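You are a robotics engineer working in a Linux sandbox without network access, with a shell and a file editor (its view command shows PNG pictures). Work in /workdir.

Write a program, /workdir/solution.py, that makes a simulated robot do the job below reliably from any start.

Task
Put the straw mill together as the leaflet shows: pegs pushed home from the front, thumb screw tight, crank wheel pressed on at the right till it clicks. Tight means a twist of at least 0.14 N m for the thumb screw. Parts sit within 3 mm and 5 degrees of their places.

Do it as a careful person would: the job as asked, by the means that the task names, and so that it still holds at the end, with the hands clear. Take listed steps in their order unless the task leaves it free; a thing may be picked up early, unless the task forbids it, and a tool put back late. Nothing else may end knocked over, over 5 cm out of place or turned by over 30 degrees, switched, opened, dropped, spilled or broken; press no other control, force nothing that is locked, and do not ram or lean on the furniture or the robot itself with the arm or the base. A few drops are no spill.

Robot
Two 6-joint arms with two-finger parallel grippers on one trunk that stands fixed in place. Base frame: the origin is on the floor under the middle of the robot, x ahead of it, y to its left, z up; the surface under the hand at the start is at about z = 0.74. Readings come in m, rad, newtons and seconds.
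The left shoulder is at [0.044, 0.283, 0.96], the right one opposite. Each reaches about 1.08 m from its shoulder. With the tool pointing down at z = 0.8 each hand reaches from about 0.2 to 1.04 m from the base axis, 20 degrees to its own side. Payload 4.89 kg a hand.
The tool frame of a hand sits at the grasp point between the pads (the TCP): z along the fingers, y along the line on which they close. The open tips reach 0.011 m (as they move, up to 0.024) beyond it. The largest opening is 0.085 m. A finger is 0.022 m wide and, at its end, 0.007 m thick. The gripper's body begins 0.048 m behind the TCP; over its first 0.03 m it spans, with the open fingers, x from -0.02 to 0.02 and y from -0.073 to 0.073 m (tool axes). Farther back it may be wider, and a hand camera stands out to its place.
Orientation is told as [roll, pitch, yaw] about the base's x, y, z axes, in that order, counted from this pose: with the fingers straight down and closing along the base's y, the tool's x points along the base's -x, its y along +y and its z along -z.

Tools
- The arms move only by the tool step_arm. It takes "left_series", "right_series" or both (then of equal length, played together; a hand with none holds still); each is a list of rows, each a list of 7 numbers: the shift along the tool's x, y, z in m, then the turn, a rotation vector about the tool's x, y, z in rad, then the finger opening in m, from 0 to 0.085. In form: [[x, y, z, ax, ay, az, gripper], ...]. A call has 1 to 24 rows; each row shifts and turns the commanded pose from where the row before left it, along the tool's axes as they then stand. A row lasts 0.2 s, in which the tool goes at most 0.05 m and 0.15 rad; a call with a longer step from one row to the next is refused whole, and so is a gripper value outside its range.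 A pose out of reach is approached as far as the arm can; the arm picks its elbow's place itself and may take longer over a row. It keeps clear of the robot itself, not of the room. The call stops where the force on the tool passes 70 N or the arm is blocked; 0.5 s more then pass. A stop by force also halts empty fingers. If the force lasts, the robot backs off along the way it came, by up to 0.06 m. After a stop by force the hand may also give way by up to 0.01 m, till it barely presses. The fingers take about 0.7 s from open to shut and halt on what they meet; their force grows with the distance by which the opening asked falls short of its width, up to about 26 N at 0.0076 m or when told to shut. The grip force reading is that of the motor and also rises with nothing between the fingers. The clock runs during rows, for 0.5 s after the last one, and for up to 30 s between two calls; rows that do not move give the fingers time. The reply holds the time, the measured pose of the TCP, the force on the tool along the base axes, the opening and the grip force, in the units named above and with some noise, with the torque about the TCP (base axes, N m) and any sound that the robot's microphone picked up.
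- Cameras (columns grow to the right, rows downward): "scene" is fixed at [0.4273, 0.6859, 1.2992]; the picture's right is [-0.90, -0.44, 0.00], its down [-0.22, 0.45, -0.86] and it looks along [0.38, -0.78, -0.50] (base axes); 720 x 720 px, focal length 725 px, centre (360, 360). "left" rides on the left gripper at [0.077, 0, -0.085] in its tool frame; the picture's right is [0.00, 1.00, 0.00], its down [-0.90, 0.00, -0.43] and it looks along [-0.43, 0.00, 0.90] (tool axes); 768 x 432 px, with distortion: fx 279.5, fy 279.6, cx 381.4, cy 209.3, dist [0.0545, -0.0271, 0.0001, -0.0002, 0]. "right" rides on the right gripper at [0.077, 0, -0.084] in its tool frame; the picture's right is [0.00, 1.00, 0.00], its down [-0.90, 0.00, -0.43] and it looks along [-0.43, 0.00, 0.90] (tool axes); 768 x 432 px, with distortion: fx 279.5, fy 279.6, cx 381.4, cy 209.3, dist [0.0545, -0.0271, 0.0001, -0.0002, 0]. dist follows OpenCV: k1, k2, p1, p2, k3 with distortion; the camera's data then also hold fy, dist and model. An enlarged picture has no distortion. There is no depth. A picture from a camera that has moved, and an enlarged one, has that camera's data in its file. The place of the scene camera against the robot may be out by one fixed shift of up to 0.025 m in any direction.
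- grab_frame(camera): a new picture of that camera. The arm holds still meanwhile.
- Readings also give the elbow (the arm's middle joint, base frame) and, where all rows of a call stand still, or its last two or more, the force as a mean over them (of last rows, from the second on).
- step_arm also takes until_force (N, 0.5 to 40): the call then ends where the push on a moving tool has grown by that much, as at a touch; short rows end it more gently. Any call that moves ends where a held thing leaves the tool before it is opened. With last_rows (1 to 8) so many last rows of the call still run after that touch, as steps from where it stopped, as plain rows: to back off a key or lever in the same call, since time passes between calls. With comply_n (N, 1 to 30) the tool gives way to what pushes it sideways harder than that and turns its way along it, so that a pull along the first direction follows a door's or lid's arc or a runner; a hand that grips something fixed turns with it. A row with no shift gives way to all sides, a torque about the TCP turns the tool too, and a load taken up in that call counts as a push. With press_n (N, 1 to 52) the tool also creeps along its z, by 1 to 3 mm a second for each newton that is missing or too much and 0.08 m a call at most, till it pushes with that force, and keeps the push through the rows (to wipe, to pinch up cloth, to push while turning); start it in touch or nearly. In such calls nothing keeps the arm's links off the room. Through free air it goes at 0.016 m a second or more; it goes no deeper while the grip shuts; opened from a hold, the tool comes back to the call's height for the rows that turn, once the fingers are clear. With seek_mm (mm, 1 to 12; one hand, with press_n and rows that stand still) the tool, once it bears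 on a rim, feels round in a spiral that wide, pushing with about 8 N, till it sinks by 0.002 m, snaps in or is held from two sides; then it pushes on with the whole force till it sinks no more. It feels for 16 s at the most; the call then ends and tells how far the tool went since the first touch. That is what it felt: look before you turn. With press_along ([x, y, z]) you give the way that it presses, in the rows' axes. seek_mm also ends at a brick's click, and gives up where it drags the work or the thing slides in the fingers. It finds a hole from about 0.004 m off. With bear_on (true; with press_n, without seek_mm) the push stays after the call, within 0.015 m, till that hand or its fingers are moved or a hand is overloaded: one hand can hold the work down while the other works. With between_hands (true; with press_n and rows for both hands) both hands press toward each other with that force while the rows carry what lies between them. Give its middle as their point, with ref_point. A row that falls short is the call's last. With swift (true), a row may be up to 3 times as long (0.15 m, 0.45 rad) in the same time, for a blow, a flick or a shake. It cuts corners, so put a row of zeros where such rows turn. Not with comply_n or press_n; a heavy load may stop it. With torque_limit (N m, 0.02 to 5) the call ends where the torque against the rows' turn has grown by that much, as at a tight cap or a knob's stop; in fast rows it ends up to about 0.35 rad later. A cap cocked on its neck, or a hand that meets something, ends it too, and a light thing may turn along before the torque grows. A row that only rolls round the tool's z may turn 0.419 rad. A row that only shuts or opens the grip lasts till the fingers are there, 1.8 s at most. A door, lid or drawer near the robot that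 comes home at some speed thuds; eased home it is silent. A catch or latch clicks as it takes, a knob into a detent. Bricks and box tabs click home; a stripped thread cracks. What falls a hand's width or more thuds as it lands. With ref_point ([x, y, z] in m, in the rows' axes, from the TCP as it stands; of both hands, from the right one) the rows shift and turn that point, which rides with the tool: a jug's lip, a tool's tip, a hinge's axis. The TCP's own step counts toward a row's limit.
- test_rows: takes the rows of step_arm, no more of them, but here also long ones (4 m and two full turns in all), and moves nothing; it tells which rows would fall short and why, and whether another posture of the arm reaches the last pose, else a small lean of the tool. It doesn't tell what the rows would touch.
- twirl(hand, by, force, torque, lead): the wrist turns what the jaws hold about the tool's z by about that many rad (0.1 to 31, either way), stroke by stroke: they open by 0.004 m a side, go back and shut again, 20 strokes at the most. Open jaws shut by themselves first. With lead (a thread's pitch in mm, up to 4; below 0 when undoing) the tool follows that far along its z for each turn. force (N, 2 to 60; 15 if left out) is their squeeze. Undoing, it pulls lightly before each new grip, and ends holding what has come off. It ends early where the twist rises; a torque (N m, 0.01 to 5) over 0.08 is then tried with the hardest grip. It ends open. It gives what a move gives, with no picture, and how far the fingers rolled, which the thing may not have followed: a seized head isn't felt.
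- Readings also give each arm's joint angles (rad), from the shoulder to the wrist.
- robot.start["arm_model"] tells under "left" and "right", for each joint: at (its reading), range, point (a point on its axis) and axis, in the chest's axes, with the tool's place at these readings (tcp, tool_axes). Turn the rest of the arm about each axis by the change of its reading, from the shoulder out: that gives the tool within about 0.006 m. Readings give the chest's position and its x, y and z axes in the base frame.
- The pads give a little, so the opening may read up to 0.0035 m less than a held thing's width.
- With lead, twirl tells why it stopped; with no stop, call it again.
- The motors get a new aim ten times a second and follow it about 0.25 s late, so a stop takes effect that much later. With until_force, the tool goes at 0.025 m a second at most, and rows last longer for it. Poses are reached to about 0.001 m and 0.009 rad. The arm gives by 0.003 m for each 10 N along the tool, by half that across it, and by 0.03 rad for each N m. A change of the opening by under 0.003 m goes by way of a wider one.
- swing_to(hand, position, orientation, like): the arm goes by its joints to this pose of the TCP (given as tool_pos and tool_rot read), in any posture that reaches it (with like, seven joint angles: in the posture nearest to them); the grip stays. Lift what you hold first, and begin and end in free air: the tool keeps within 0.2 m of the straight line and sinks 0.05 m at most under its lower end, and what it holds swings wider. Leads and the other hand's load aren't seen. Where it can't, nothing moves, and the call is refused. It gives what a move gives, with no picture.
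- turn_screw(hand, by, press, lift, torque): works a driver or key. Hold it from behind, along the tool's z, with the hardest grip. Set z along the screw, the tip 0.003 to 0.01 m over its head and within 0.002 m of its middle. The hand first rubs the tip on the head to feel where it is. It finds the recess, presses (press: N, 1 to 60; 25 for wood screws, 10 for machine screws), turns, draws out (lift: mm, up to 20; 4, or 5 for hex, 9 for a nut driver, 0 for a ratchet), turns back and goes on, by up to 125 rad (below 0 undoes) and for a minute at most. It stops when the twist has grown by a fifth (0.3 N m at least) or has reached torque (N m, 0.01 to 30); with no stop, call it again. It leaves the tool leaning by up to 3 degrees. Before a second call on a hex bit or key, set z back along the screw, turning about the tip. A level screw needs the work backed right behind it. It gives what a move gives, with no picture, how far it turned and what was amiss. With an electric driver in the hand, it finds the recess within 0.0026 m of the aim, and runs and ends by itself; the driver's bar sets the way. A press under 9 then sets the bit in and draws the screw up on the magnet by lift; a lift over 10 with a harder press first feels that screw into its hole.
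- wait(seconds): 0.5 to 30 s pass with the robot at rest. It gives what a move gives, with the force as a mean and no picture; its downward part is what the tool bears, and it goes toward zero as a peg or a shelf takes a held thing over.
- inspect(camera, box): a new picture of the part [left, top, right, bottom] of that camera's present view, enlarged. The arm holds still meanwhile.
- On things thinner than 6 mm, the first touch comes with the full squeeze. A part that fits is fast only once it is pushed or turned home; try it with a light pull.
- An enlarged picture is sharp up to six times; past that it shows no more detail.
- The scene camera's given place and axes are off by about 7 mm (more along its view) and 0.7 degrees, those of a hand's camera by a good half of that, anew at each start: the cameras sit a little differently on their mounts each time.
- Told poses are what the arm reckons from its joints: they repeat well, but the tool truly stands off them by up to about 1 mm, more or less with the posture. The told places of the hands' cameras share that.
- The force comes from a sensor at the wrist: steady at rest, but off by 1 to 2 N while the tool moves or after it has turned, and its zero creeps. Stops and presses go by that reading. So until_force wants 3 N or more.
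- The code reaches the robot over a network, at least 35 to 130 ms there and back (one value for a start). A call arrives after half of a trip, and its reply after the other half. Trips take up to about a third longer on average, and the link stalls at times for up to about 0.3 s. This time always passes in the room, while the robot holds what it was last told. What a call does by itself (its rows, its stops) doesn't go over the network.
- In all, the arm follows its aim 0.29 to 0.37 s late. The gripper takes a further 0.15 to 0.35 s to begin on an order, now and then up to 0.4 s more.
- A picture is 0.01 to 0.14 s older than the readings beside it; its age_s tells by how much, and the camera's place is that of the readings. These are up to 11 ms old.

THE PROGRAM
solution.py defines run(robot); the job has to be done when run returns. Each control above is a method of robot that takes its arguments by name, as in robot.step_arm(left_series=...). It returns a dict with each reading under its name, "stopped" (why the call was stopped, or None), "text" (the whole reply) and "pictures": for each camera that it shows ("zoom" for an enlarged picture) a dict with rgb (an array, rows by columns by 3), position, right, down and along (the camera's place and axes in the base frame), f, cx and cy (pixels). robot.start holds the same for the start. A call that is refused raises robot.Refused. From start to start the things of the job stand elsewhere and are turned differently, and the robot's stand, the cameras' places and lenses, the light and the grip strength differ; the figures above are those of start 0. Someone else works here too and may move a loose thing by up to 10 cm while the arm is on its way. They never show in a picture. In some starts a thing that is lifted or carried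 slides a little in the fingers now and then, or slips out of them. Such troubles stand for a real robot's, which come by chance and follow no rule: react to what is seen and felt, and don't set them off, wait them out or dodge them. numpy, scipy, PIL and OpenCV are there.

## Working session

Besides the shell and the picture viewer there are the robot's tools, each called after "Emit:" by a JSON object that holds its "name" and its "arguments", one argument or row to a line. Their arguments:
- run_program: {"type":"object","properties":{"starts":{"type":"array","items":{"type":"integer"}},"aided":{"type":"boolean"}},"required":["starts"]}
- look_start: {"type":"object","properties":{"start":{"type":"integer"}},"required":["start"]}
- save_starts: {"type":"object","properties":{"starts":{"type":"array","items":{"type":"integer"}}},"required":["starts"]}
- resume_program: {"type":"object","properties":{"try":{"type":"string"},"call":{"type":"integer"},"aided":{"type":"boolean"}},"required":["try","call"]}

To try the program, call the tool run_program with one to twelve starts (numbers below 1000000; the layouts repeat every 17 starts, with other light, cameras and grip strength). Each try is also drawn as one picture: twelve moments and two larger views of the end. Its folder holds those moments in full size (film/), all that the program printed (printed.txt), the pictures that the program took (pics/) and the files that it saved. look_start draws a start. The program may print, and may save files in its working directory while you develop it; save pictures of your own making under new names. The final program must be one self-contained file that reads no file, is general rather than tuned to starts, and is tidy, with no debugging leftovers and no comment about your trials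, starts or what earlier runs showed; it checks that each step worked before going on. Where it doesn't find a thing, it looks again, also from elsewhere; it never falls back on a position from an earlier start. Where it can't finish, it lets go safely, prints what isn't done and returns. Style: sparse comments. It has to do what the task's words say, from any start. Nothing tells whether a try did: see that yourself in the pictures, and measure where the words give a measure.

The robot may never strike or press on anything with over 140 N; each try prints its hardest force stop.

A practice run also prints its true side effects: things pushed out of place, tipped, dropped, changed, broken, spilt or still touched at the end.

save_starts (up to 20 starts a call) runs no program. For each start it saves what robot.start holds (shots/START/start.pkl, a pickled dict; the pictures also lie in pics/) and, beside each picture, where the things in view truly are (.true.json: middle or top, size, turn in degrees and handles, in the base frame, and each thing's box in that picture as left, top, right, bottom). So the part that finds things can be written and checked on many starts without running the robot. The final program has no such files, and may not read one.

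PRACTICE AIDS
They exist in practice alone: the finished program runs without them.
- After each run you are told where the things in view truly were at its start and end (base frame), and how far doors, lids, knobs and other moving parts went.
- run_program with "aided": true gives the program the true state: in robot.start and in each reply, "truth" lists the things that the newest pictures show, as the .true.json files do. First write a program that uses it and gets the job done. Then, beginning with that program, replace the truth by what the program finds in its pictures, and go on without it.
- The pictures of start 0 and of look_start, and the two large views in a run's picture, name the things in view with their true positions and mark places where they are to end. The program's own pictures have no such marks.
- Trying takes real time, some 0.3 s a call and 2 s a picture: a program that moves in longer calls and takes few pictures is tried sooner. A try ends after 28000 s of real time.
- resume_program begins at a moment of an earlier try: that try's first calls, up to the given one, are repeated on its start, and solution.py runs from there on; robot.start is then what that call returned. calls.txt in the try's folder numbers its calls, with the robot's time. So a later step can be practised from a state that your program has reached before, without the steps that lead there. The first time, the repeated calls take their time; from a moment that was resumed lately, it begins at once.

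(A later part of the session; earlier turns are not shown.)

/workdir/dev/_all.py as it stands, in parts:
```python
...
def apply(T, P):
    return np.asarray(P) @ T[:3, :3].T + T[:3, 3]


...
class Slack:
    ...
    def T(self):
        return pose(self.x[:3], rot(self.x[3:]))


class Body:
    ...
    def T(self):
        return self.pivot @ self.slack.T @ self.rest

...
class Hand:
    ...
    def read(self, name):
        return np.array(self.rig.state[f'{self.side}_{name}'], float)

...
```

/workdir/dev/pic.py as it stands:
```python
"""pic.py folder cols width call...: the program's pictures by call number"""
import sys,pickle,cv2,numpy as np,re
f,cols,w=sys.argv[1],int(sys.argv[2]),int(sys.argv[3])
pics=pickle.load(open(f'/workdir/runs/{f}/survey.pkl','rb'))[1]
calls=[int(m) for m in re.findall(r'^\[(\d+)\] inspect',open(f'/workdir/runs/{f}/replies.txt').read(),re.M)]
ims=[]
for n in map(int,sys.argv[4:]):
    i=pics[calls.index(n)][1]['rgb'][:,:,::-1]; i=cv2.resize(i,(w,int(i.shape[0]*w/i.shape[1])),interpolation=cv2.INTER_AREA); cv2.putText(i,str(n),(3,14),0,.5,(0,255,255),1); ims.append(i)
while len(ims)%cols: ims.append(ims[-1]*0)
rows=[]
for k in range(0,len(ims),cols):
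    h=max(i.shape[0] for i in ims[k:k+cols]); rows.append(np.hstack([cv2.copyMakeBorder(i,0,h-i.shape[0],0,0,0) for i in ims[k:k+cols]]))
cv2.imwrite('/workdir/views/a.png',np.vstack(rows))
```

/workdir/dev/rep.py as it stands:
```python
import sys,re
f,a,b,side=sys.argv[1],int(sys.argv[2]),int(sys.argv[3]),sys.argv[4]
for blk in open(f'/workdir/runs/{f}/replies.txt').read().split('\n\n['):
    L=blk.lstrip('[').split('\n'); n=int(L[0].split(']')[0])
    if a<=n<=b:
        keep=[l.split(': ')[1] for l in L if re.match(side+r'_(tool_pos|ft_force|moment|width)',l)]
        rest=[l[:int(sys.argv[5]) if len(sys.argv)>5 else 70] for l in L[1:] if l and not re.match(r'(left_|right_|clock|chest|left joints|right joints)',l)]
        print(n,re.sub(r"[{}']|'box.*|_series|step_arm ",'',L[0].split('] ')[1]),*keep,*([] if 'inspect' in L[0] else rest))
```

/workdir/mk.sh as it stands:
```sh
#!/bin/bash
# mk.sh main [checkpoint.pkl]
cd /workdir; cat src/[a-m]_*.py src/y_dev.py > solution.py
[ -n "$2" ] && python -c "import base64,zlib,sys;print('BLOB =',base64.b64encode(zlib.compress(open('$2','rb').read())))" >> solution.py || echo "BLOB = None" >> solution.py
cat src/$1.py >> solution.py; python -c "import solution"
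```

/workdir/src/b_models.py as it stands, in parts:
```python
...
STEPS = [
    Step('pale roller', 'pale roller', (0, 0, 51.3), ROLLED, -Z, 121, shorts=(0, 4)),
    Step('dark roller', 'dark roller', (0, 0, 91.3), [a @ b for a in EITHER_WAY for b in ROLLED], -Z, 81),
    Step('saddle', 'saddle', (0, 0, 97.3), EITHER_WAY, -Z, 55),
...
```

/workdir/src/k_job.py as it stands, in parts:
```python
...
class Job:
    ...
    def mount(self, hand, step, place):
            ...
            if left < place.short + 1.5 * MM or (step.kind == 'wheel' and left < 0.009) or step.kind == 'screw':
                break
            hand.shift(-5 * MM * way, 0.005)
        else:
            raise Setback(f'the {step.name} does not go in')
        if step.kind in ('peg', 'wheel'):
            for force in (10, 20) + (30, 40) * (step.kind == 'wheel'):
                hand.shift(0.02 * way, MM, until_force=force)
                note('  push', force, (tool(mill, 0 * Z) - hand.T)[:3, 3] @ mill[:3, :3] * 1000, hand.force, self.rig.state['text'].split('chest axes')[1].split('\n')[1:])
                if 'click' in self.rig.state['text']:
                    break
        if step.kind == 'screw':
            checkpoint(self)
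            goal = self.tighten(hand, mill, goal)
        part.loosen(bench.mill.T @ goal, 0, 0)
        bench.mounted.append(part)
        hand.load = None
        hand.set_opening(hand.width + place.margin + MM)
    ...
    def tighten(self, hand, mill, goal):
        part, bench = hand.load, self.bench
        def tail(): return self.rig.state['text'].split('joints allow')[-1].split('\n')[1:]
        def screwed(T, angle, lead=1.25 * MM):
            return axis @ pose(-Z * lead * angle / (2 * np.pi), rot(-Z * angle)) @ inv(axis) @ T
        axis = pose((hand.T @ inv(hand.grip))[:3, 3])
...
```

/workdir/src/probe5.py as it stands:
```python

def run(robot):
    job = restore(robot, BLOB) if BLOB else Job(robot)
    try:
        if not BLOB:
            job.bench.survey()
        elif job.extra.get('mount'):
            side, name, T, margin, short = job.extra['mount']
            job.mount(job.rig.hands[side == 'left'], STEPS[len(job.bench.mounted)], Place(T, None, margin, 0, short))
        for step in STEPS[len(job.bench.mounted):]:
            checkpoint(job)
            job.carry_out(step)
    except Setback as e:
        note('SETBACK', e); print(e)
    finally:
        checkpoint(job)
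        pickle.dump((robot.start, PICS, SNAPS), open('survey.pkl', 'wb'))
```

```bash
cd /workdir && python - <<'E'
s=open('src/probe5.py').read()
s=s.replace("""            job.mount(job""","""            step = STEPS[len(job.bench.mounted)]
            T[:3, 3] = apply(job.bench.mill.T, step.goals[0][:3, 3] - step.way * short)
            job.mount(job""")
open('src/probe5.py','w').write(s)
s=open('src/k_job.py').read()
s=s.replace("        def tail(): return self.rig.state['text'].split('joints allow')[-1].split('\\n')[1:]\n","").replace("tail()","tail(self.rig)").replace("self.rig.state['text'].split('chest axes')[1].split('\\n')[1:]","tail(self.rig)")
open('src/k_job.py','w').write(s)
open('src/y_dev.py','a').write('''def tail(rig):
    return [l[:90] for l in rig.state['text'].split('\\n') if not l.startswith(('left_', 'right_', 'clock', 'chest', 'left joints', 'right joints'))]
''')
E
./mk.sh probe5 runs/013_start5/ck196.pkl
```

```text
(no output)
```

Emit:
{"name": "resume_program", "arguments": {
  "try": "013_start5",
  "call": 196
}}

```text
start 5: the program ran to its end; ended at 758 s after 151 calls; force stops 0; side effects: none; picture: runs/016_start5/film.png
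truly, at the start (base frame, m): long pale roller middle [0.824, 0.121, 0.765], turned 89.0 degrees; short dark roller middle [0.904, 0.12, 0.765], turned 79.0 degrees; brass saddle middle [0.704, 0.134, 0.753], turned 27.0 degrees; beech bridge middle [0.93, -0.424, 0.749], turned 115.0 degrees; locking peg middle [0.835, -0.288, 0.749], turned 52.0 degrees; straw guide middle [1.01, 0.108, 0.75], turned -71.0 degrees; locking peg middle [0.698, -0.339, 0.749], turned -96.0 degrees; straw guide middle [0.682, 0.232, 0.75], turned 129.0 degrees; thumb screw middle [0.817, -0.416, 0.762], turned 45.0 degrees; crank wheel middle [0.712, -0.408, 0.76], turned -118.0 degrees; screw block middle [0.82, -0.448, 0.752], turned -111.0 degrees
truly, at the end (base frame, m): long pale roller middle [0.84, -0.138, 0.792], turned -180.0 degrees; short dark roller middle [0.839, -0.129, 0.832], turned 0.0 degrees; brass saddle middle [0.84, -0.129, 0.85], turned -90.0 degrees; beech bridge middle [0.84, -0.13, 0.878], turned -90.0 degrees; locking peg middle [0.83, -0.184, 0.878], turned -90.0 degrees; straw guide middle [0.784, -0.13, 0.804], turned -90.0 degrees; locking peg middle [0.829, -0.075, 0.878], turned -89.0 degrees; straw guide middle [0.896, -0.13, 0.804], turned 90.0 degrees; thumb screw middle [0.84, -0.13, 0.886], turned -44.0 degrees; crank wheel middle [0.841, -0.218, 0.792], turned 0.0 degrees; screw block middle [0.82, -0.448, 0.752], turned -111.0 degrees; straw mill leaflet middle [1.14, -0.172, 0.873], turned -94.0 degrees; roller rest middle [0.864, 0.125, 0.745], turned -97.0 degrees
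```

```bash
cd /workdir && cat runs/016_start5/log.txt | cut -c1-250
```

```text
[200]   sight screw (0.92 187) (0.95 167) [ 0.1  0.1 -0.7] [-2.3 -2.9  0.2] mill (0.96 336) (0.99 214) [ 0.3 -0.1  0.7]
[203]   sight screw (0.91 179) (0.95 160) [ 0.1 -0.1 -0. ] [-0.1  0.5  0. ] mill (0.98 320) (1.00 218) [ 0.4 -0.3  0.7]
[204]   aim [-0.2  0.  -1.8] [ 1.6 -0.3 -0.9]
[205]   wiggled 3.52 True [-0.3  0.1 -0.1] [-2. -3. -1.]
[206]   in [ 0.1 -0.2 -0.8] [-0.1 -1.4 -0.7] [ 0.1 -1.2  0.4] True
[208]   stroke 4.53 True 2.64 [ -0.8   1.7 185.5] 31.60 [ 0.  -4.4  6.5] [ 48.  33. -10.] []
[211]   examine screw (0.94 174) (0.98 70) [ -0.2   0.6 131.2] [ 0.1 -0.2  0. ]
[216]   stroke 4.99 True 2.63 [ -0.7   1.6 184.7] 31.60 [ 1.4 -4.4  6.7] [ 65.  26. -13.] []
[219]   examine screw (0.95 173) (0.97 69) [ -0.1   0.2 130. ] [ 0.2 -0.2  0. ]
[224]   stroke 5.00 True 2.64 [ -1.1   1.6 183.1] 31.60 [ 1.7 -4.5  5.7] [ 66.  36. -15.] []
[227]   examine screw (0.96 173) (1.00 68) [ -0.3   0.3 129.1] [-0.  -0.1 -0. ]
[232]   stroke 5.00 True 2.63 [ -0.7   1.8 182. ] 31.60 [ 1.3 -3.9  6.3] [ 63.  26. -13.] []
[235]   examine screw (0.94 173) (0.98 66) [  0.  -0. 128.] [-0.  -0.3  0. ]
[240]   stroke 5.00 True 2.63 [ -0.7   1.6 181.1] 31.60 [ 2.6 -3.6  6.1] [ 58.  45. -13.] []
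[243]   examine screw (0.95 173) (0.98 65) [ -0.3  -0.1 127.1] [-0.2  0.   0. ]
[248]   stroke 5.00 True 2.64 [ -0.8   1.5 180.2] 31.60 [ 1.7 -4.3  6.9] [ 66.  20. -14.] []
[251]   examine screw (0.95 173) (0.98 64) [ -0.   -0.3 126. ] [-0.1 -0.2  0. ]
[256]   stroke 5.00 True 2.63 [ -0.8   1.3 179.1] 31.60 [ 1.3 -3.3  6.9] [ 52.  16. -11.] []
[259]   examine screw (0.95 173) (0.98 61) [ -0.2  -0.2 125.1] [-0.2 -0.   0.1]
[264]   stroke 5.00 False 0.60 [ -0.5  -1.5 178.5] 31.60 [-0.4 -1.2  1.3] [ 19.  15. -22.] ['stopped in row 6 (right hand): the torque grew by the amount asked; the commanded pose is ']
[265]   more 0.10 False 0.62 31.60 [0.2 1.1 0.5] [-12.   3.  -6.] ['stopped in row 3 (right hand): the torque grew by the amount asked; the commanded pose is ']
[266]   more 0.15 False 0.65 31.60 [-0.4 -0.4  0.3] [  6.  -3. -22.] ['stopped in row 3 (right hand): the torque grew by the amount asked; the commanded pose is ']
[267]   more 0.20 False 0.70 31.60 [ 0.   0.3 -0.8] [ -1.   3. -26.] ['stopped in row 4 (right hand): the torque grew by the amount asked; the commanded pose is ']
[268]   more 0.25 False 0.80 31.60 [ 0.2 -0.3  0.8] [ 5.  1. -3.] ['stopped in row 5 (right hand): the torque grew by the amount asked; the commanded pose is ']
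[271]   examine screw (0.97 175) (0.95 134) [ -0.2   0.2 124.3] [0.  0.1 0. ]
[276]   examine screw (0.98 173) (0.97 148) [ -0.4   0.  124.4] [ 0.1  0.2 -0. ]
[276] plan back guide right 1.53 seat 0.00 [ 0.  5. 33.]
[279]   relocate guide 0.97 347 [ 1.8 -0.5  0.4 -0.2  0.5  0.1]
[281]   at part [-0.1  0.3  0.7] [-3.9  1.4 -4.3]
[282]   closed 54.00 39.60 [ 0.4 -0.4 -0.2]
[284]   sight guide (0.94 333) [0.1 1.3 0.4] [-0.3 -0.9 -5.4]
[288]   sight guide (0.00 0) (1.00 37) [ 0.5 -0.  -0.5] [0.3 5.2 0.1] mill (0.98 41) (0.97 395) [ 0.5 -0.1  0.4]
[291]   sight guide (0.00 0) (0.99 37) [ 0.2 -0.  -0.1] [0.3 2.1 0.1] mill (0.95 28) (0.97 408) [ 0.6 -0.1  0.4]
[292]   aim [ 0.5 -0.5 -0.6] [-2.4 -4.9  0.3]
[293]   wiggled 5.05 True [-1.1 -2.3  0.1] [-4. 10.  0.]
[294]   in [ 0.2  0.  -0.8] [-2.4 -2.9  0.3] [-0.3 -0.2  0.5] True
[298]   examine guide (0.00 0) (1.00 49) [-0.2 56.3 54.2] [-0.3  0.1 -0.2]
[298] plan front guide left 1.26 seat 0.00 [ 0.  20.1 27.1]
[302]   relocate guide 0.89 347 [ 0.9  0.   0.2  0.7 -1.7 -0.4]
[304]   at part [0.1 0.2 0.1] [ 1.2 -3.7  1.7]
[305]   closed 54.00 39.20 [0.3 0.  0.4]
[307]   sight guide (0.93 326) [-0.8  1.3 -0.4] [0.1 3.1 0.8]
[311]   sight guide (0.87 327) (0.98 205) [ 0.3 -0.2 -0.3] [ 1.4  2.3 -0.1] mill (0.97 321) (0.93 462) [1.2 0.3 0.8]
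[314]   sight guide (0.85 326) (0.97 205) [ 0.2  0.3 -0.3] [-0.6 -2.   2. ] mill (0.99 263) (0.92 505) [0.9 0.3 0.9]
[315]   aim [-0.1  0.1 -0.9] [-1.7 -3.1  2.4]
[316]   wiggled 4.77 True [-0.8 -0.5 -0.2] [1. 4. 2.]
[317]   in [ 0.3 -0.4 -0.6] [-1.7 -1.4  3.5] [ 0.9 -0.4  1.2] True
[321]   examine guide (0.78 347) (0.95 311) [  0.  -56.1  54.1] [-0.  -0.2 -0.1]
[321] plan crank wheel right 2.97 seat 0.00 [-13.    3.5  23.9]
[325]   relocate wheel 0.97 221 [ 0.3  0.7  0.4 -3.6  4.6  5. ]
[327]   at part [-1.3  0.3  0.9] [-2.3 -0.5 -1.2]
[328]   closed 54.00 36.40 [ 0.1 -0.4  0.8]
[330]   sight wheel (0.96 160) [ 0.2  1.4 -0.3] [-0.8  2.7 -2.3]
[333]   sight wheel (0.84 176) (1.00 43) [-1.6 -0.3  1.1] [  3.6 -49.3   1.9] mill (0.94 333) (0.93 293) [-0.1 -0.   0.7]
[336]   sight wheel (0.92 180) (1.00 25) [-0.3 -0.   0.2] [ 2.1 -6.7 -0.3] mill (0.98 229) (0.92 365) [-0.1  0.   0.7]
[337]   aim [-1.3  0.6  0.7] [ 4.6 -2.4  0.6]
[338]   wiggled 4.14 True [0.  1.6 1.5] [6. 0. 0.]
[339]   in [ 1.2 -0.3 -0.5] [ 3.8 -2.4  3.2] [ 0.7 -2.7  3. ] False
[340]   push 10 [ 1.2 -0.2 -0.5] [0.2 0.3 2.1] ['stopped in row 6 (right hand): the force on the tool changed by as much as was asked; the ']
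[341]   push 20 [ 1.9 -0.2 -0.7] [ 0.1 -0.7  3. ] ['stopped in row 11 (right hand): the force on the tool changed by as much as was asked; the']
[342]   push 30 [ 7.2  0.1 -0.2] [-0.4 -2.   0.2] ['stopped in row 20 (right hand): the force on the tool changed by as much as was asked; the']
[343]   push 40 [ 8.5 -0.2  0.3] [-3.6 -4.6  5.3] ['stopped in row 20 (right hand): the force on the tool changed by as much as was asked; the']
[347]   examine wheel (0.91 218) (1.00 10) [68.4  0.6 52. ] [ 0.6 -0.1 -0.4]
```

```bash
cd /workdir && grep -n "heard" runs/016_start5/replies.txt runs/013*/replies.txt | head -20; python dev/rep.py 016_start5 336 345 right 200;  python dev/rep.py 016_start5 259 269 right 200; python dev/pic.py 016_start5 3 640 291 298 321 290 335 346
```

```text
runs/016_start5/replies.txt:2366:heard: snap
runs/013_start0/replies.txt:2609:heard: thud
336 inspect camera: scene, box: [297, 319, 417, 439]
337 right: 3 [0.8397, -0.2373, 0.805] [-0.5, 1.0, -6.2] [0.32, -0.1, -0.05] 0.054
338 right: 24, until_force: 14 [0.8403, -0.2319, 0.8058] [0.0, 1.6, 1.5] [0.06, 0.0, 0.0] 0.054
339 right: 6, until_force: 6 [0.8405, -0.2208, 0.8062] [0.7, -2.7, 3.0] [-0.04, 0.01, -0.11] 0.054 heard: snap
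340 right: 20, until_force: 10 [0.8404, -0.2208, 0.8062] [0.2, 0.3, 2.1] [-0.02, -0.03, -0.04] 0.054 stopped in row 6 (right hand): the force on the tool changed by as much as was asked; the commanded pose now lies on the row's line, as far along as the tool got
341 right: 20, until_force: 20 [0.8404, -0.2201, 0.8064] [0.1, -0.7, 3.0] [-0.09, 0.04, 0.0] 0.054 stopped in row 11 (right hand): the force on the tool changed by as much as was asked; the commanded pose now lies on the row's line, as far along as the tool got
342 right: 20, until_force: 30 [0.8401, -0.2148, 0.806] [-0.4, -2.0, 0.2] [-0.14, -0.1, -0.01] 0.054 stopped in row 20 (right hand): the force on the tool changed by as much as was asked; the commanded pose now lies on the row's line, as far along as the tool got
343 right: 20, until_force: 40 [0.8404, -0.2135, 0.8055] [-3.6, -4.6, 5.3] [-0.01, 0.97, 1.53] 0.0559 stopped in row 20 (right hand): the force on the tool changed by as much as was asked; the commanded pose now lies on the row's line, as far along as the tool got
344 right: 3 [0.84, -0.2129, 0.805] [-0.4, -0.8, 0.9] [0.01, -0.04, -0.04] 0.0648
345 right: 6 [0.8404, -0.2412, 0.8252] [-0.6, -0.1, 0.4] [-0.02, -0.07, -0.07] 0.0648
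259 inspect camera: scene, box: [258, 268, 378, 388]
260 right: 19 [0.8387, -0.1289, 0.9196] [-0.9, 0.2, -0.5] [-0.04, -0.14, -0.01] 0.0415
261 right: 18 [0.8416, -0.1306, 0.9195] [-2.9, 3.4, -5.9] [-0.45, -0.42, 0.13] 0.0415
262 right: 3 [0.8416, -0.1307, 0.9197] [-2.8, 3.2, -5.8] [-0.42, -0.42, 0.15] 0.0316
263 right: 18, torque_limit: 0.1 [0.8385, -0.1299, 0.9192] [2.0, -4.4, 6.0] [0.47, 0.46, -0.04] 0.0316
264 right: 18, torque_limit: 0.1 [0.8383, -0.1291, 0.9192] [-0.4, -1.2, 1.3] [0.19, 0.15, -0.22] 0.0316 stopped in row 6 (right hand): the torque grew by the amount asked; the commanded pose is now the measured one
265 right: 23, torque_limit: 0.1 [0.8384, -0.1291, 0.9191] [0.2, 1.1, 0.5] [-0.12, 0.03, -0.06] 0.0316 stopped in row 3 (right hand): the torque grew by the amount asked; the commanded pose is now the measured one
266 right: 23, torque_limit: 0.15 [0.8383, -0.1291, 0.9191] [-0.4, -0.4, 0.3] [0.06, -0.03, -0.22] 0.0316 stopped in row 3 (right hand): the torque grew by the amount asked; the commanded pose is now the measured one
267 right: 23, torque_limit: 0.2 [0.8383, -0.129, 0.9191] [0.0, 0.3, -0.8] [-0.01, 0.03, -0.26] 0.0316 stopped in row 4 (right hand): the torque grew by the amount asked; the commanded pose is now the measured one
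268 right: 23, torque_limit: 0.25 [0.8383, -0.129, 0.919] [0.2, -0.3, 0.8] [0.05, 0.01, -0.03] 0.0316 stopped in row 5 (right hand): the torque grew by the amount asked; the commanded pose is now the measured one
269 right: 3 [0.8383, -0.129, 0.919] [-0.1, -0.5, 0.4] [0.08, -0.01, -0.01] 0.0413
```

View /workdir/views/a.png

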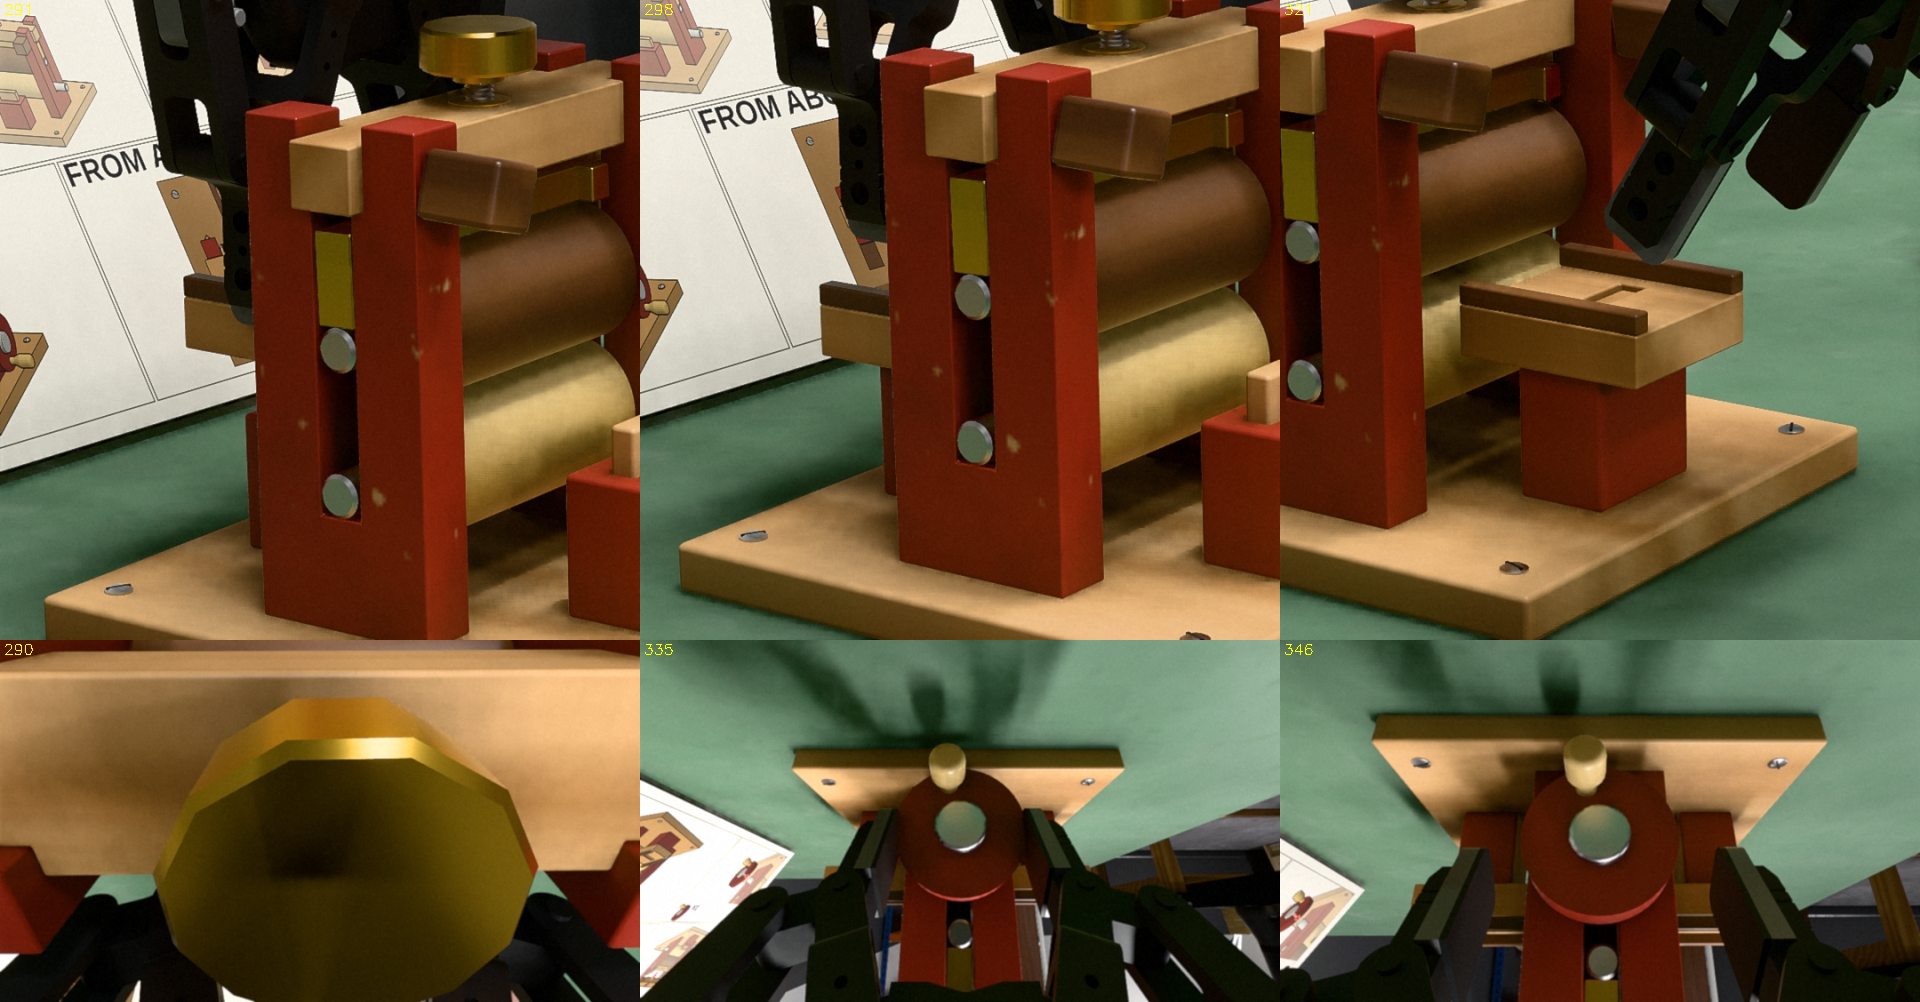

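```bash
cd /workdir; ls; wc -l src/*.py; cat mk.sh; cat src/a_geom.py src/b_models.py
```

```text
dev
mk.sh
pics
runs
shots
solution.py
src
start0
views
  210 src/a_geom.py
  116 src/b_models.py
  179 src/c_fit.py
  102 src/d_find.py
  209 src/e_arm.py
   98 src/f_paths.py
  166 src/g_plan.py
  274 src/h_bench.py
  163 src/k_job.py
   82 src/p0.py
   40 src/probe1.py
   41 src/probe2.py
   14 src/probe3.py
   10 src/probe4.py
   19 src/probe5.py
   32 src/probe6.py
   61 src/y_dev.py
 1816 total
#!/bin/bash
# mk.sh main [checkpoint.pkl]
cd /workdir; cat src/[a-m]_*.py src/y_dev.py > solution.py
[ -n "$2" ] && python -c "import base64,zlib,sys;print('BLOB =',base64.b64encode(zlib.compress(open('$2','rb').read())))" >> solution.py || echo "BLOB = None" >> solution.py
cat src/$1.py >> solution.py; python -c "import solution"
"""Assembles the straw mill: models are fitted to the camera pictures, and each part is set in under force control."""
import collections
import functools
import itertools

import cv2
import numpy as np
from scipy import ndimage
from scipy.spatial import cKDTree
from scipy.spatial.transform import Rotation, Slerp

MM = 0.001
X, Y, Z = np.eye(3)
DOWN = np.diag([-1.0, 1.0, -1.0])
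TABLE = 0.74
OPEN = 0.085


# ---------------------------------------------------------------- geometry

def rot(v):
    return cv2.Rodrigues(np.asarray(v, float))[0]


def rotvec(R):
    return Rotation.from_matrix(R[:3, :3]).as_rotvec()


def norm(v):
    return np.linalg.norm(v, axis=-1)


def unit(v):
    return v / np.maximum(norm(v), 1e-12)[..., None]


def pose(p=(0, 0, 0), R=None):
    T = np.eye(4)
    T[:3, 3] = p
    if R is not None:
        T[:3, :3] = R
    return T


def turn(v):
    return pose(R=rot(v))


def turned(axis, degrees):
    return [turn(axis * np.radians(d)) for d in degrees]


def inv(T):
    return pose(-T[:3, :3].T @ T[:3, 3], T[:3, :3].T)


def apply(T, P):
    return np.asarray(P) @ T[:3, :3].T + T[:3, 3]


def offset(A, B):
    """The distance and the angle between two poses."""
    return norm(A[:3, 3] - B[:3, 3]), np.arccos(np.clip((np.sum(A[:3, :3] * B[:3, :3]) - 1) / 2, -1, 1))


def within(A, B, distance, angle):
    return bool(np.all(np.array(offset(A, B)) < (distance, angle)))


def spread(a, b, pitch):
    n = max(1, int(round(norm(b - a) / pitch)))
    return a + (b - a) * ((np.arange(n) + 0.5) / n)[:, None]


def edge_rows(points, tangents, n1=(0, 0, 0), n2=(0, 0, 0), fillet=0.0):
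    """Edge samples as rows of point, tangent, the two face normals and the fillet's radius."""
    columns = [np.broadcast_to(c, points.shape) for c in (points, tangents, n1, n2)]
    return np.hstack(columns + [np.full((len(points), 1), fillet)])


class Box:
    def __init__(self, xs, ys, zs, colour, fillet=0.0):
        self.lo, self.hi = np.sort([xs, ys, zs]).T * MM
        self.colour, self.fillet = colour, fillet * MM
        self.normals = np.vstack([np.eye(3), -np.eye(3)])
        self.offsets = np.r_[self.hi, -self.lo]
        self.corners = np.array(list(itertools.product(*zip(self.lo, self.hi))))

    def edges(self, pitch):
        middle = (self.lo + self.hi) / 2
        for a, b in itertools.combinations(self.corners, 2):
            if np.count_nonzero(a - b) == 1:
                n1, n2 = np.diag(np.sign(a - middle))[a == b]
                yield edge_rows(spread(a, b, pitch), unit(b - a), n1, n2, self.fillet)

    def contours(self, eye, pitch):
        return []

    def skin(self, pitch):
        ticks = [np.linspace(a, b, int(np.ceil((b - a) / pitch)) + 1) for a, b in zip(self.lo, self.hi)]
        P = np.stack(np.meshgrid(*ticks), -1).reshape(-1, 3)
        return P[((P == self.lo) | (P == self.hi)).any(1)]


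class Round:
    """A cylinder or a cone along one of the axes."""

    def __init__(self, axis, span, radii, colour, fillet=0.0, at=(0, 0, 0), rims=(0, 1)):
        self.axis, self.colour, self.fillet, self.rims = axis, colour, fillet * MM, rims
        self.ends = (np.array(at) + np.outer(span, axis)) * MM
        self.radii = np.broadcast_to(radii, 2) * MM
        self.slope = (self.radii[1] - self.radii[0]) / ((span[1] - span[0]) * MM)
        out = spokes(axis, 16)
        side = unit(out - self.slope * axis)
        self.corners = np.vstack([c + r * out for c, r in zip(self.ends, self.radii)])
        self.normals = np.vstack([side, -axis, axis])
        self.offsets = np.r_[(side * self.corners[:16]).sum(1) - 0.02 * self.radii.max(),
                             -self.ends[0] @ axis, self.ends[1] @ axis]

    def edges(self, pitch):
        for k in self.rims:
            out = spokes(self.axis, max(8, int(2 * np.pi * self.radii[k] / pitch)))
            yield edge_rows(self.ends[k] + self.radii[k] * out, np.cross(self.axis, out),
                            out, (2 * k - 1) * self.axis, self.fillet)

    def contours(self, eye, pitch):
        along = (eye - self.ends[0]) @ self.axis
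        across = eye - self.ends[0] - along * self.axis
        c = (self.radii[0] + self.slope * along) / max(norm(across), 1e-9)
        if abs(c) < 0.95:
            for s in (-1, 1):
                out = c * unit(across) + s * np.sqrt(1 - c * c) * np.cross(self.axis, unit(across))
                a, b = self.ends + np.outer(self.radii, out)
                yield edge_rows(spread(a, b, pitch), unit(b - a))

    def skin(self, pitch):
        (a, b), (ra, rb) = self.ends, self.radii
        rings = [(a + k * (b - a), ra + k * (rb - ra)) for k in np.linspace(0, 1, int(norm(b - a) / pitch) + 2)]
        rings += [(c, r) for c, full in ((a, ra), (b, rb)) for r in np.arange(0, full, pitch)]
        return np.vstack([c + r * spokes(self.axis, int(2 * np.pi * r / pitch) + 1) for c, r in rings])


def spokes(axis, n):
    a = np.arange(n) * 2 * np.pi / n
    return np.outer(np.cos(a), np.roll(axis, 1)) + np.outer(np.sin(a), np.roll(axis, 2))


def ring(centre, axis, radius):
    out = spokes(axis, int(4 * radius))
    return edge_rows((np.array(centre) + radius * out) * MM, np.cross(axis, out))


def window(centre, u, v):
    c = [(np.array(centre) + i * u + j * v) * MM for i, j in ((-1, -1), (1, -1), (1, 1), (-1, 1))]
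    return np.vstack([edge_rows(spread(a, b, 1.5 * MM), unit(b - a)) for a, b in zip(c, c[1:] + c[:1])])


class Shape:
    """A union of convex solids, with marks (the rims of holes) on its faces."""

    def __init__(self, solids, marks=(), pitch=2.0):
        self.solids, self.marks, self.pitch = solids, marks, pitch * MM
        self.corners = np.vstack([s.corners for s in solids])
        self.lo, self.hi = self.corners.min(0), self.corners.max(0)
        self.middle = (self.lo + self.hi) / 2
        self.radius = norm(self.corners - self.middle).max()

    def skin(self):
        P = np.vstack([s.skin(max(self.pitch, 3 * MM)) for s in self.solids])
        return P[self.distance(P) > -0.2 * MM]

    def edges(self):
        rows = np.vstack([e for s in self.solids for e in s.edges(self.pitch)])
        P, a, b = rows[:, :3], rows[:, 6:9] * 0.3 * MM, rows[:, 9:12] * 0.3 * MM
        beside = (self.distance(P + a - b) < 0).astype(int) + (self.distance(P - a + b) < 0)
        opposite = self.distance(P + a + b) < 0
        rows[opposite, 12] = 0
        return np.vstack([rows[beside == opposite], *self.marks])

    def distance(self, P):
        return np.min([(s.normals @ P.T - s.offsets[:, None]).max(0) for s in self.solids], axis=0)

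    def cast(self, origin, rays, grow=0.0):
        """For each solid, the multiple of each ray at which it enters the solid, or infinity."""
        hits = []
        for s in self.solids:
            rate = rays @ s.normals.T
            rate[np.abs(rate) < 1e-12] = 1e-12
            t = (s.offsets + grow - origin @ s.normals.T) / rate
            enter = np.where(rate < 0, t, 0).max(-1)
            leave = np.where(rate > 0, t, np.inf).min(-1)
            hits.append(np.where((enter > 0) & (enter < leave), enter, np.inf))
        return np.array(hits)

    def outline(self, eye):
        """Points and tangents of the edges as they appear from the eye."""
        rows = np.vstack([self.edges] + [c for s in self.solids for c in s.contours(eye, self.pitch)])
        rows = rows[self.cast(eye, rows[:, :3] - eye, -0.1 * MM).min(0) > 1]
        P, D, n1, n2, r = np.split(rows, [3, 6, 9, 12], axis=1)
        sight = unit(eye - P)
        f1, f2 = (n1 * sight).sum(1), (n2 * sight).sum(1)
        graze = unit(np.cross(D, sight))
        graze *= np.sign((graze * (n1 + n2)).sum(1))[:, None]
        crease = (f1 > 0) & (f2 > 0)
        out = np.where(crease[:, None], unit(n1 + n2), graze)
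        weight = np.where(crease & (r[:, 0] > 0), 0.3, 1.0)
        return P + r * (out - n1 - n2), D, weight


# ---------------------------------------------------------------- the kit, in mm
# The mill's axes: x to its right, y to its back, z up from the table.

def mirrored(xs, ys, zs, colour, fillet=0.0):
    def both(s):
        return {tuple(sorted(s)), tuple(sorted(-v for v in s))}
    return [Box(a, b, zs, colour, fillet) for a in sorted(both(xs)) for b in sorted(both(ys))]


def chamfered(axis, span, radius, colour, cut, ends=(0, 1)):
    inner = span[0] + cut * (0 in ends), span[1] - cut * (1 in ends)
    cones = [Round(axis, (span[0], inner[0] + 1e-3), (radius - cut, radius), colour, rims=(0,)),
             Round(axis, (inner[1] - 1e-3, span[1]), (radius, radius - cut), colour, rims=(1,))]
    return [Round(axis, inner, radius, colour)] + [cones[k] for k in ends]


def roller(colour, right_end):
    return Shape(chamfered(X, (-45, 45), 20, colour, 1.5) + chamfered(X, (-64, -45), 6, 'steel', 1.0, (0,))
                 + chamfered(X, (45, right_end), 6, 'steel', 1.0, (1,)))


SHAPES = {
    'mill': Shape(
        mirrored((-85, 85), (-90, 90), (0, 14), 'wood', 1.5)
        + mirrored((46, 64), (10.7, 28), (14, 152.3), 'red', 0.8)
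        + mirrored((46, 64), (6.6, 10.7), (14, 129.3), 'red', 0.8)
        + mirrored((46, 64), (-6.6, 6.6), (14, 45.3), 'red', 0.8)
        + mirrored((-22, 22), (42.1, 70.1), (14, 53.5), 'red', 1.5)
        + mirrored((-15, 15), (52.1, 60.1), (53.5, 67), 'wood', 1.5),
        [window((x, y, 138.3), 3.85 * X, 3.85 * Z) for x in (-55, 55) for y in (-28, -10.7, 10.7, 28)], pitch=3.0),
    'pale roller': roller('pale', 83),
    'dark roller': roller('dark', 64),
    'saddle': Shape(
        mirrored((-37.5, 37.5), (-5.8, 5.8), (15.5, 25.5), 'brass', 0.6)
        + mirrored((37.5, 45.2), (-11, 11), (15.5, 25.5), 'brass', 0.6)
        + mirrored((45.2, 47), (-5.8, 5.8), (15.5, 25.5), 'brass', 0.6)
        + mirrored((47, 63), (-5.8, 5.8), (0, 25.5), 'brass', 0.6)),
    'bridge': Shape(
        mirrored((-45.3, 45.3), (-16, 16), (0, 18), 'wood', 0.6)
        + mirrored((45.3, 68), (-10, 10), (0, 18), 'wood', 0.6),
        [ring((0, 0, 18), Z, 8.5), ring((0, 0, 18), Z, 4.0), ring((0, 0, 0), Z, 4.0)]
        + [window((x, y, 9), 4.0 * X, 4.0 * Z) for x in (-55, 55) for y in (-10, 10)]),
    'peg': Shape(
        [Box((-9, 9), (-24, 0), (-9, 9), 'dark', 2.0), Round(Y, (0, 56), 3.0, 'wood', rims=(0,)),
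         Round(Y, (56, 60), (3.0, 1.1), 'wood', rims=(1,))], pitch=1.5),
    'screw': Shape(
        [Round(Z, (0, 29), 3.8, 'steel', 1.2), Round(Z, (29, 32), 7, 'brass')]
        + chamfered(Z, (32, 44), 15.7, 'brass', 1.1, (1,)), pitch=1.5),
    'guide': Shape(
        mirrored((-27, 27), (-30, 30), (0, 14.7), 'wood') + mirrored((21.6, 27), (-30, 30), (14.7, 21), 'dark', 0.8),
        [window((0, 0, z), 15.4 * X, 4.4 * Y) for z in (0, 14.7)]),
    'wheel': Shape(
        [Round(Z, (0, 14), 28, 'red'), Round(Z, (14, 17), 11, 'steel', 1.0, rims=(1,)),
         Round(Z, (14, 20), 4.4, 'pale', at=(20, 0, 0), rims=(0,)),
         Round(Z, (20, 26), (4.4, 6.6), 'pale', at=(20, 0, 0), rims=()),
         Round(Z, (26, 40), (6.6, 7.1), 'pale', 2.5, at=(20, 0, 0), rims=(1,))]),
    'block': Shape(mirrored((-22, 22), (-22, 22), (0, 24), 'wood'), [window((0, 0, 24), 4.7 * X, 4.7 * Y)]),
    'cradle': Shape(mirrored((-40, 40), (-40, 40), (-25, -20), 'wood')
                    + mirrored((-40, 40), (13, 20), (-20, -15), 'wood')),
    'leaflet': Shape([Box((-210, 210), (41 * k, 41 * k + 41), (0, 2), 'white') for k in range(8)], pitch=8.0),
}


def resting(kind, *turns):
    """The part on the table in each of the given attitudes."""
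    return [pose(-apply(T, SHAPES[kind].corners)[:, 2].min() * Z) @ T for T in turns]


# How each thing can lie, the usual way first.
STANCES = {
    'pale roller': resting('pale roller', np.eye(4)),
    'dark roller': resting('dark roller', np.eye(4)),
    'saddle': resting('saddle', *turned(X, (0, 90, 180))),
    'bridge': resting('bridge', *turned(X, (0, 90, 180))),
    'peg': resting('peg', np.eye(4)),
    'screw': resting('screw', *turned(X, (0, 70, 180))),
    'guide': resting('guide', *turned(X, (0, 90, 180)), *turned(Y, [90])),
    'wheel': resting('wheel', *turned(Y, (0, 90, 153))),
    'block': resting('block', np.eye(4)),
}


def headings(kind, stance):
    """Turns about the vertical that make the thing look different, close enough for a search."""
    shape = SHAPES[kind]
    same = [np.abs(shape.distance(apply(inv(stance) @ h @ stance, shape.skin))).max() < MM
            for h in turned(Z, (10, 90, 180, 360))]
    return turned(Z, range(0, (10, 90, 180, 360)[same.index(True)], 10 if shape.radius > 0.043 else 15))


class Step:
    """A step of the leaflet: where a part sits, in which attitudes, and how it goes in."""

    def __init__(self, name, kind, seat, attitudes, way, depth, standoff=(0, 0, 20), shorts=(0,)):
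        self.name, self.kind, self.way, self.depth, self.shorts = name, kind, way, depth * MM, shorts
        self.goals = [pose(np.array(seat) * MM) @ A for A in attitudes]
        self.entry = -way * (self.depth + 5 * MM)
        self.standoff = self.entry + np.array(standoff) * MM


EITHER_WAY = turned(Z, (0, 180))
ROLLED = turned(X, range(-54, 55, 6))
STEPS = [
    Step('pale roller', 'pale roller', (0, 0, 51.3), ROLLED, -Z, 121, shorts=(0, 4)),
    Step('dark roller', 'dark roller', (0, 0, 91.3), [a @ b for a in EITHER_WAY for b in ROLLED], -Z, 81),
    Step('saddle', 'saddle', (0, 0, 97.3), EITHER_WAY, -Z, 55),
    Step('bridge', 'bridge', (0, 0, 129.3), EITHER_WAY, -Z, 23),
    Step('left peg', 'peg', (-55, -28, 138.3), turned(Y, range(0, 360, 90)), Y, 60, (0, -20, 15)),
    Step('right peg', 'peg', (55, -28, 138.3), turned(Y, range(0, 360, 90)), Y, 60, (0, -20, 15)),
    Step('thumb screw', 'screw', (0, 0, 131.3), turned(Z, range(0, 360, 30)), -Z, 16),
    Step('back guide', 'guide', (0, 56.1, 53.5), EITHER_WAY, -Z, 13.5, (0, 0, 8), (0, 4, 8)),
    Step('front guide', 'guide', (0, -56.1, 53.5), EITHER_WAY, -Z, 13.5, (0, -25, 15)),
    Step('crank wheel', 'wheel', (69, 0, 51.3), [A @ turn(Y * np.pi / 2) for A in turned(X, range(0, 360, 15))], -X, 14,
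         (1, 0, 20)),
]
```

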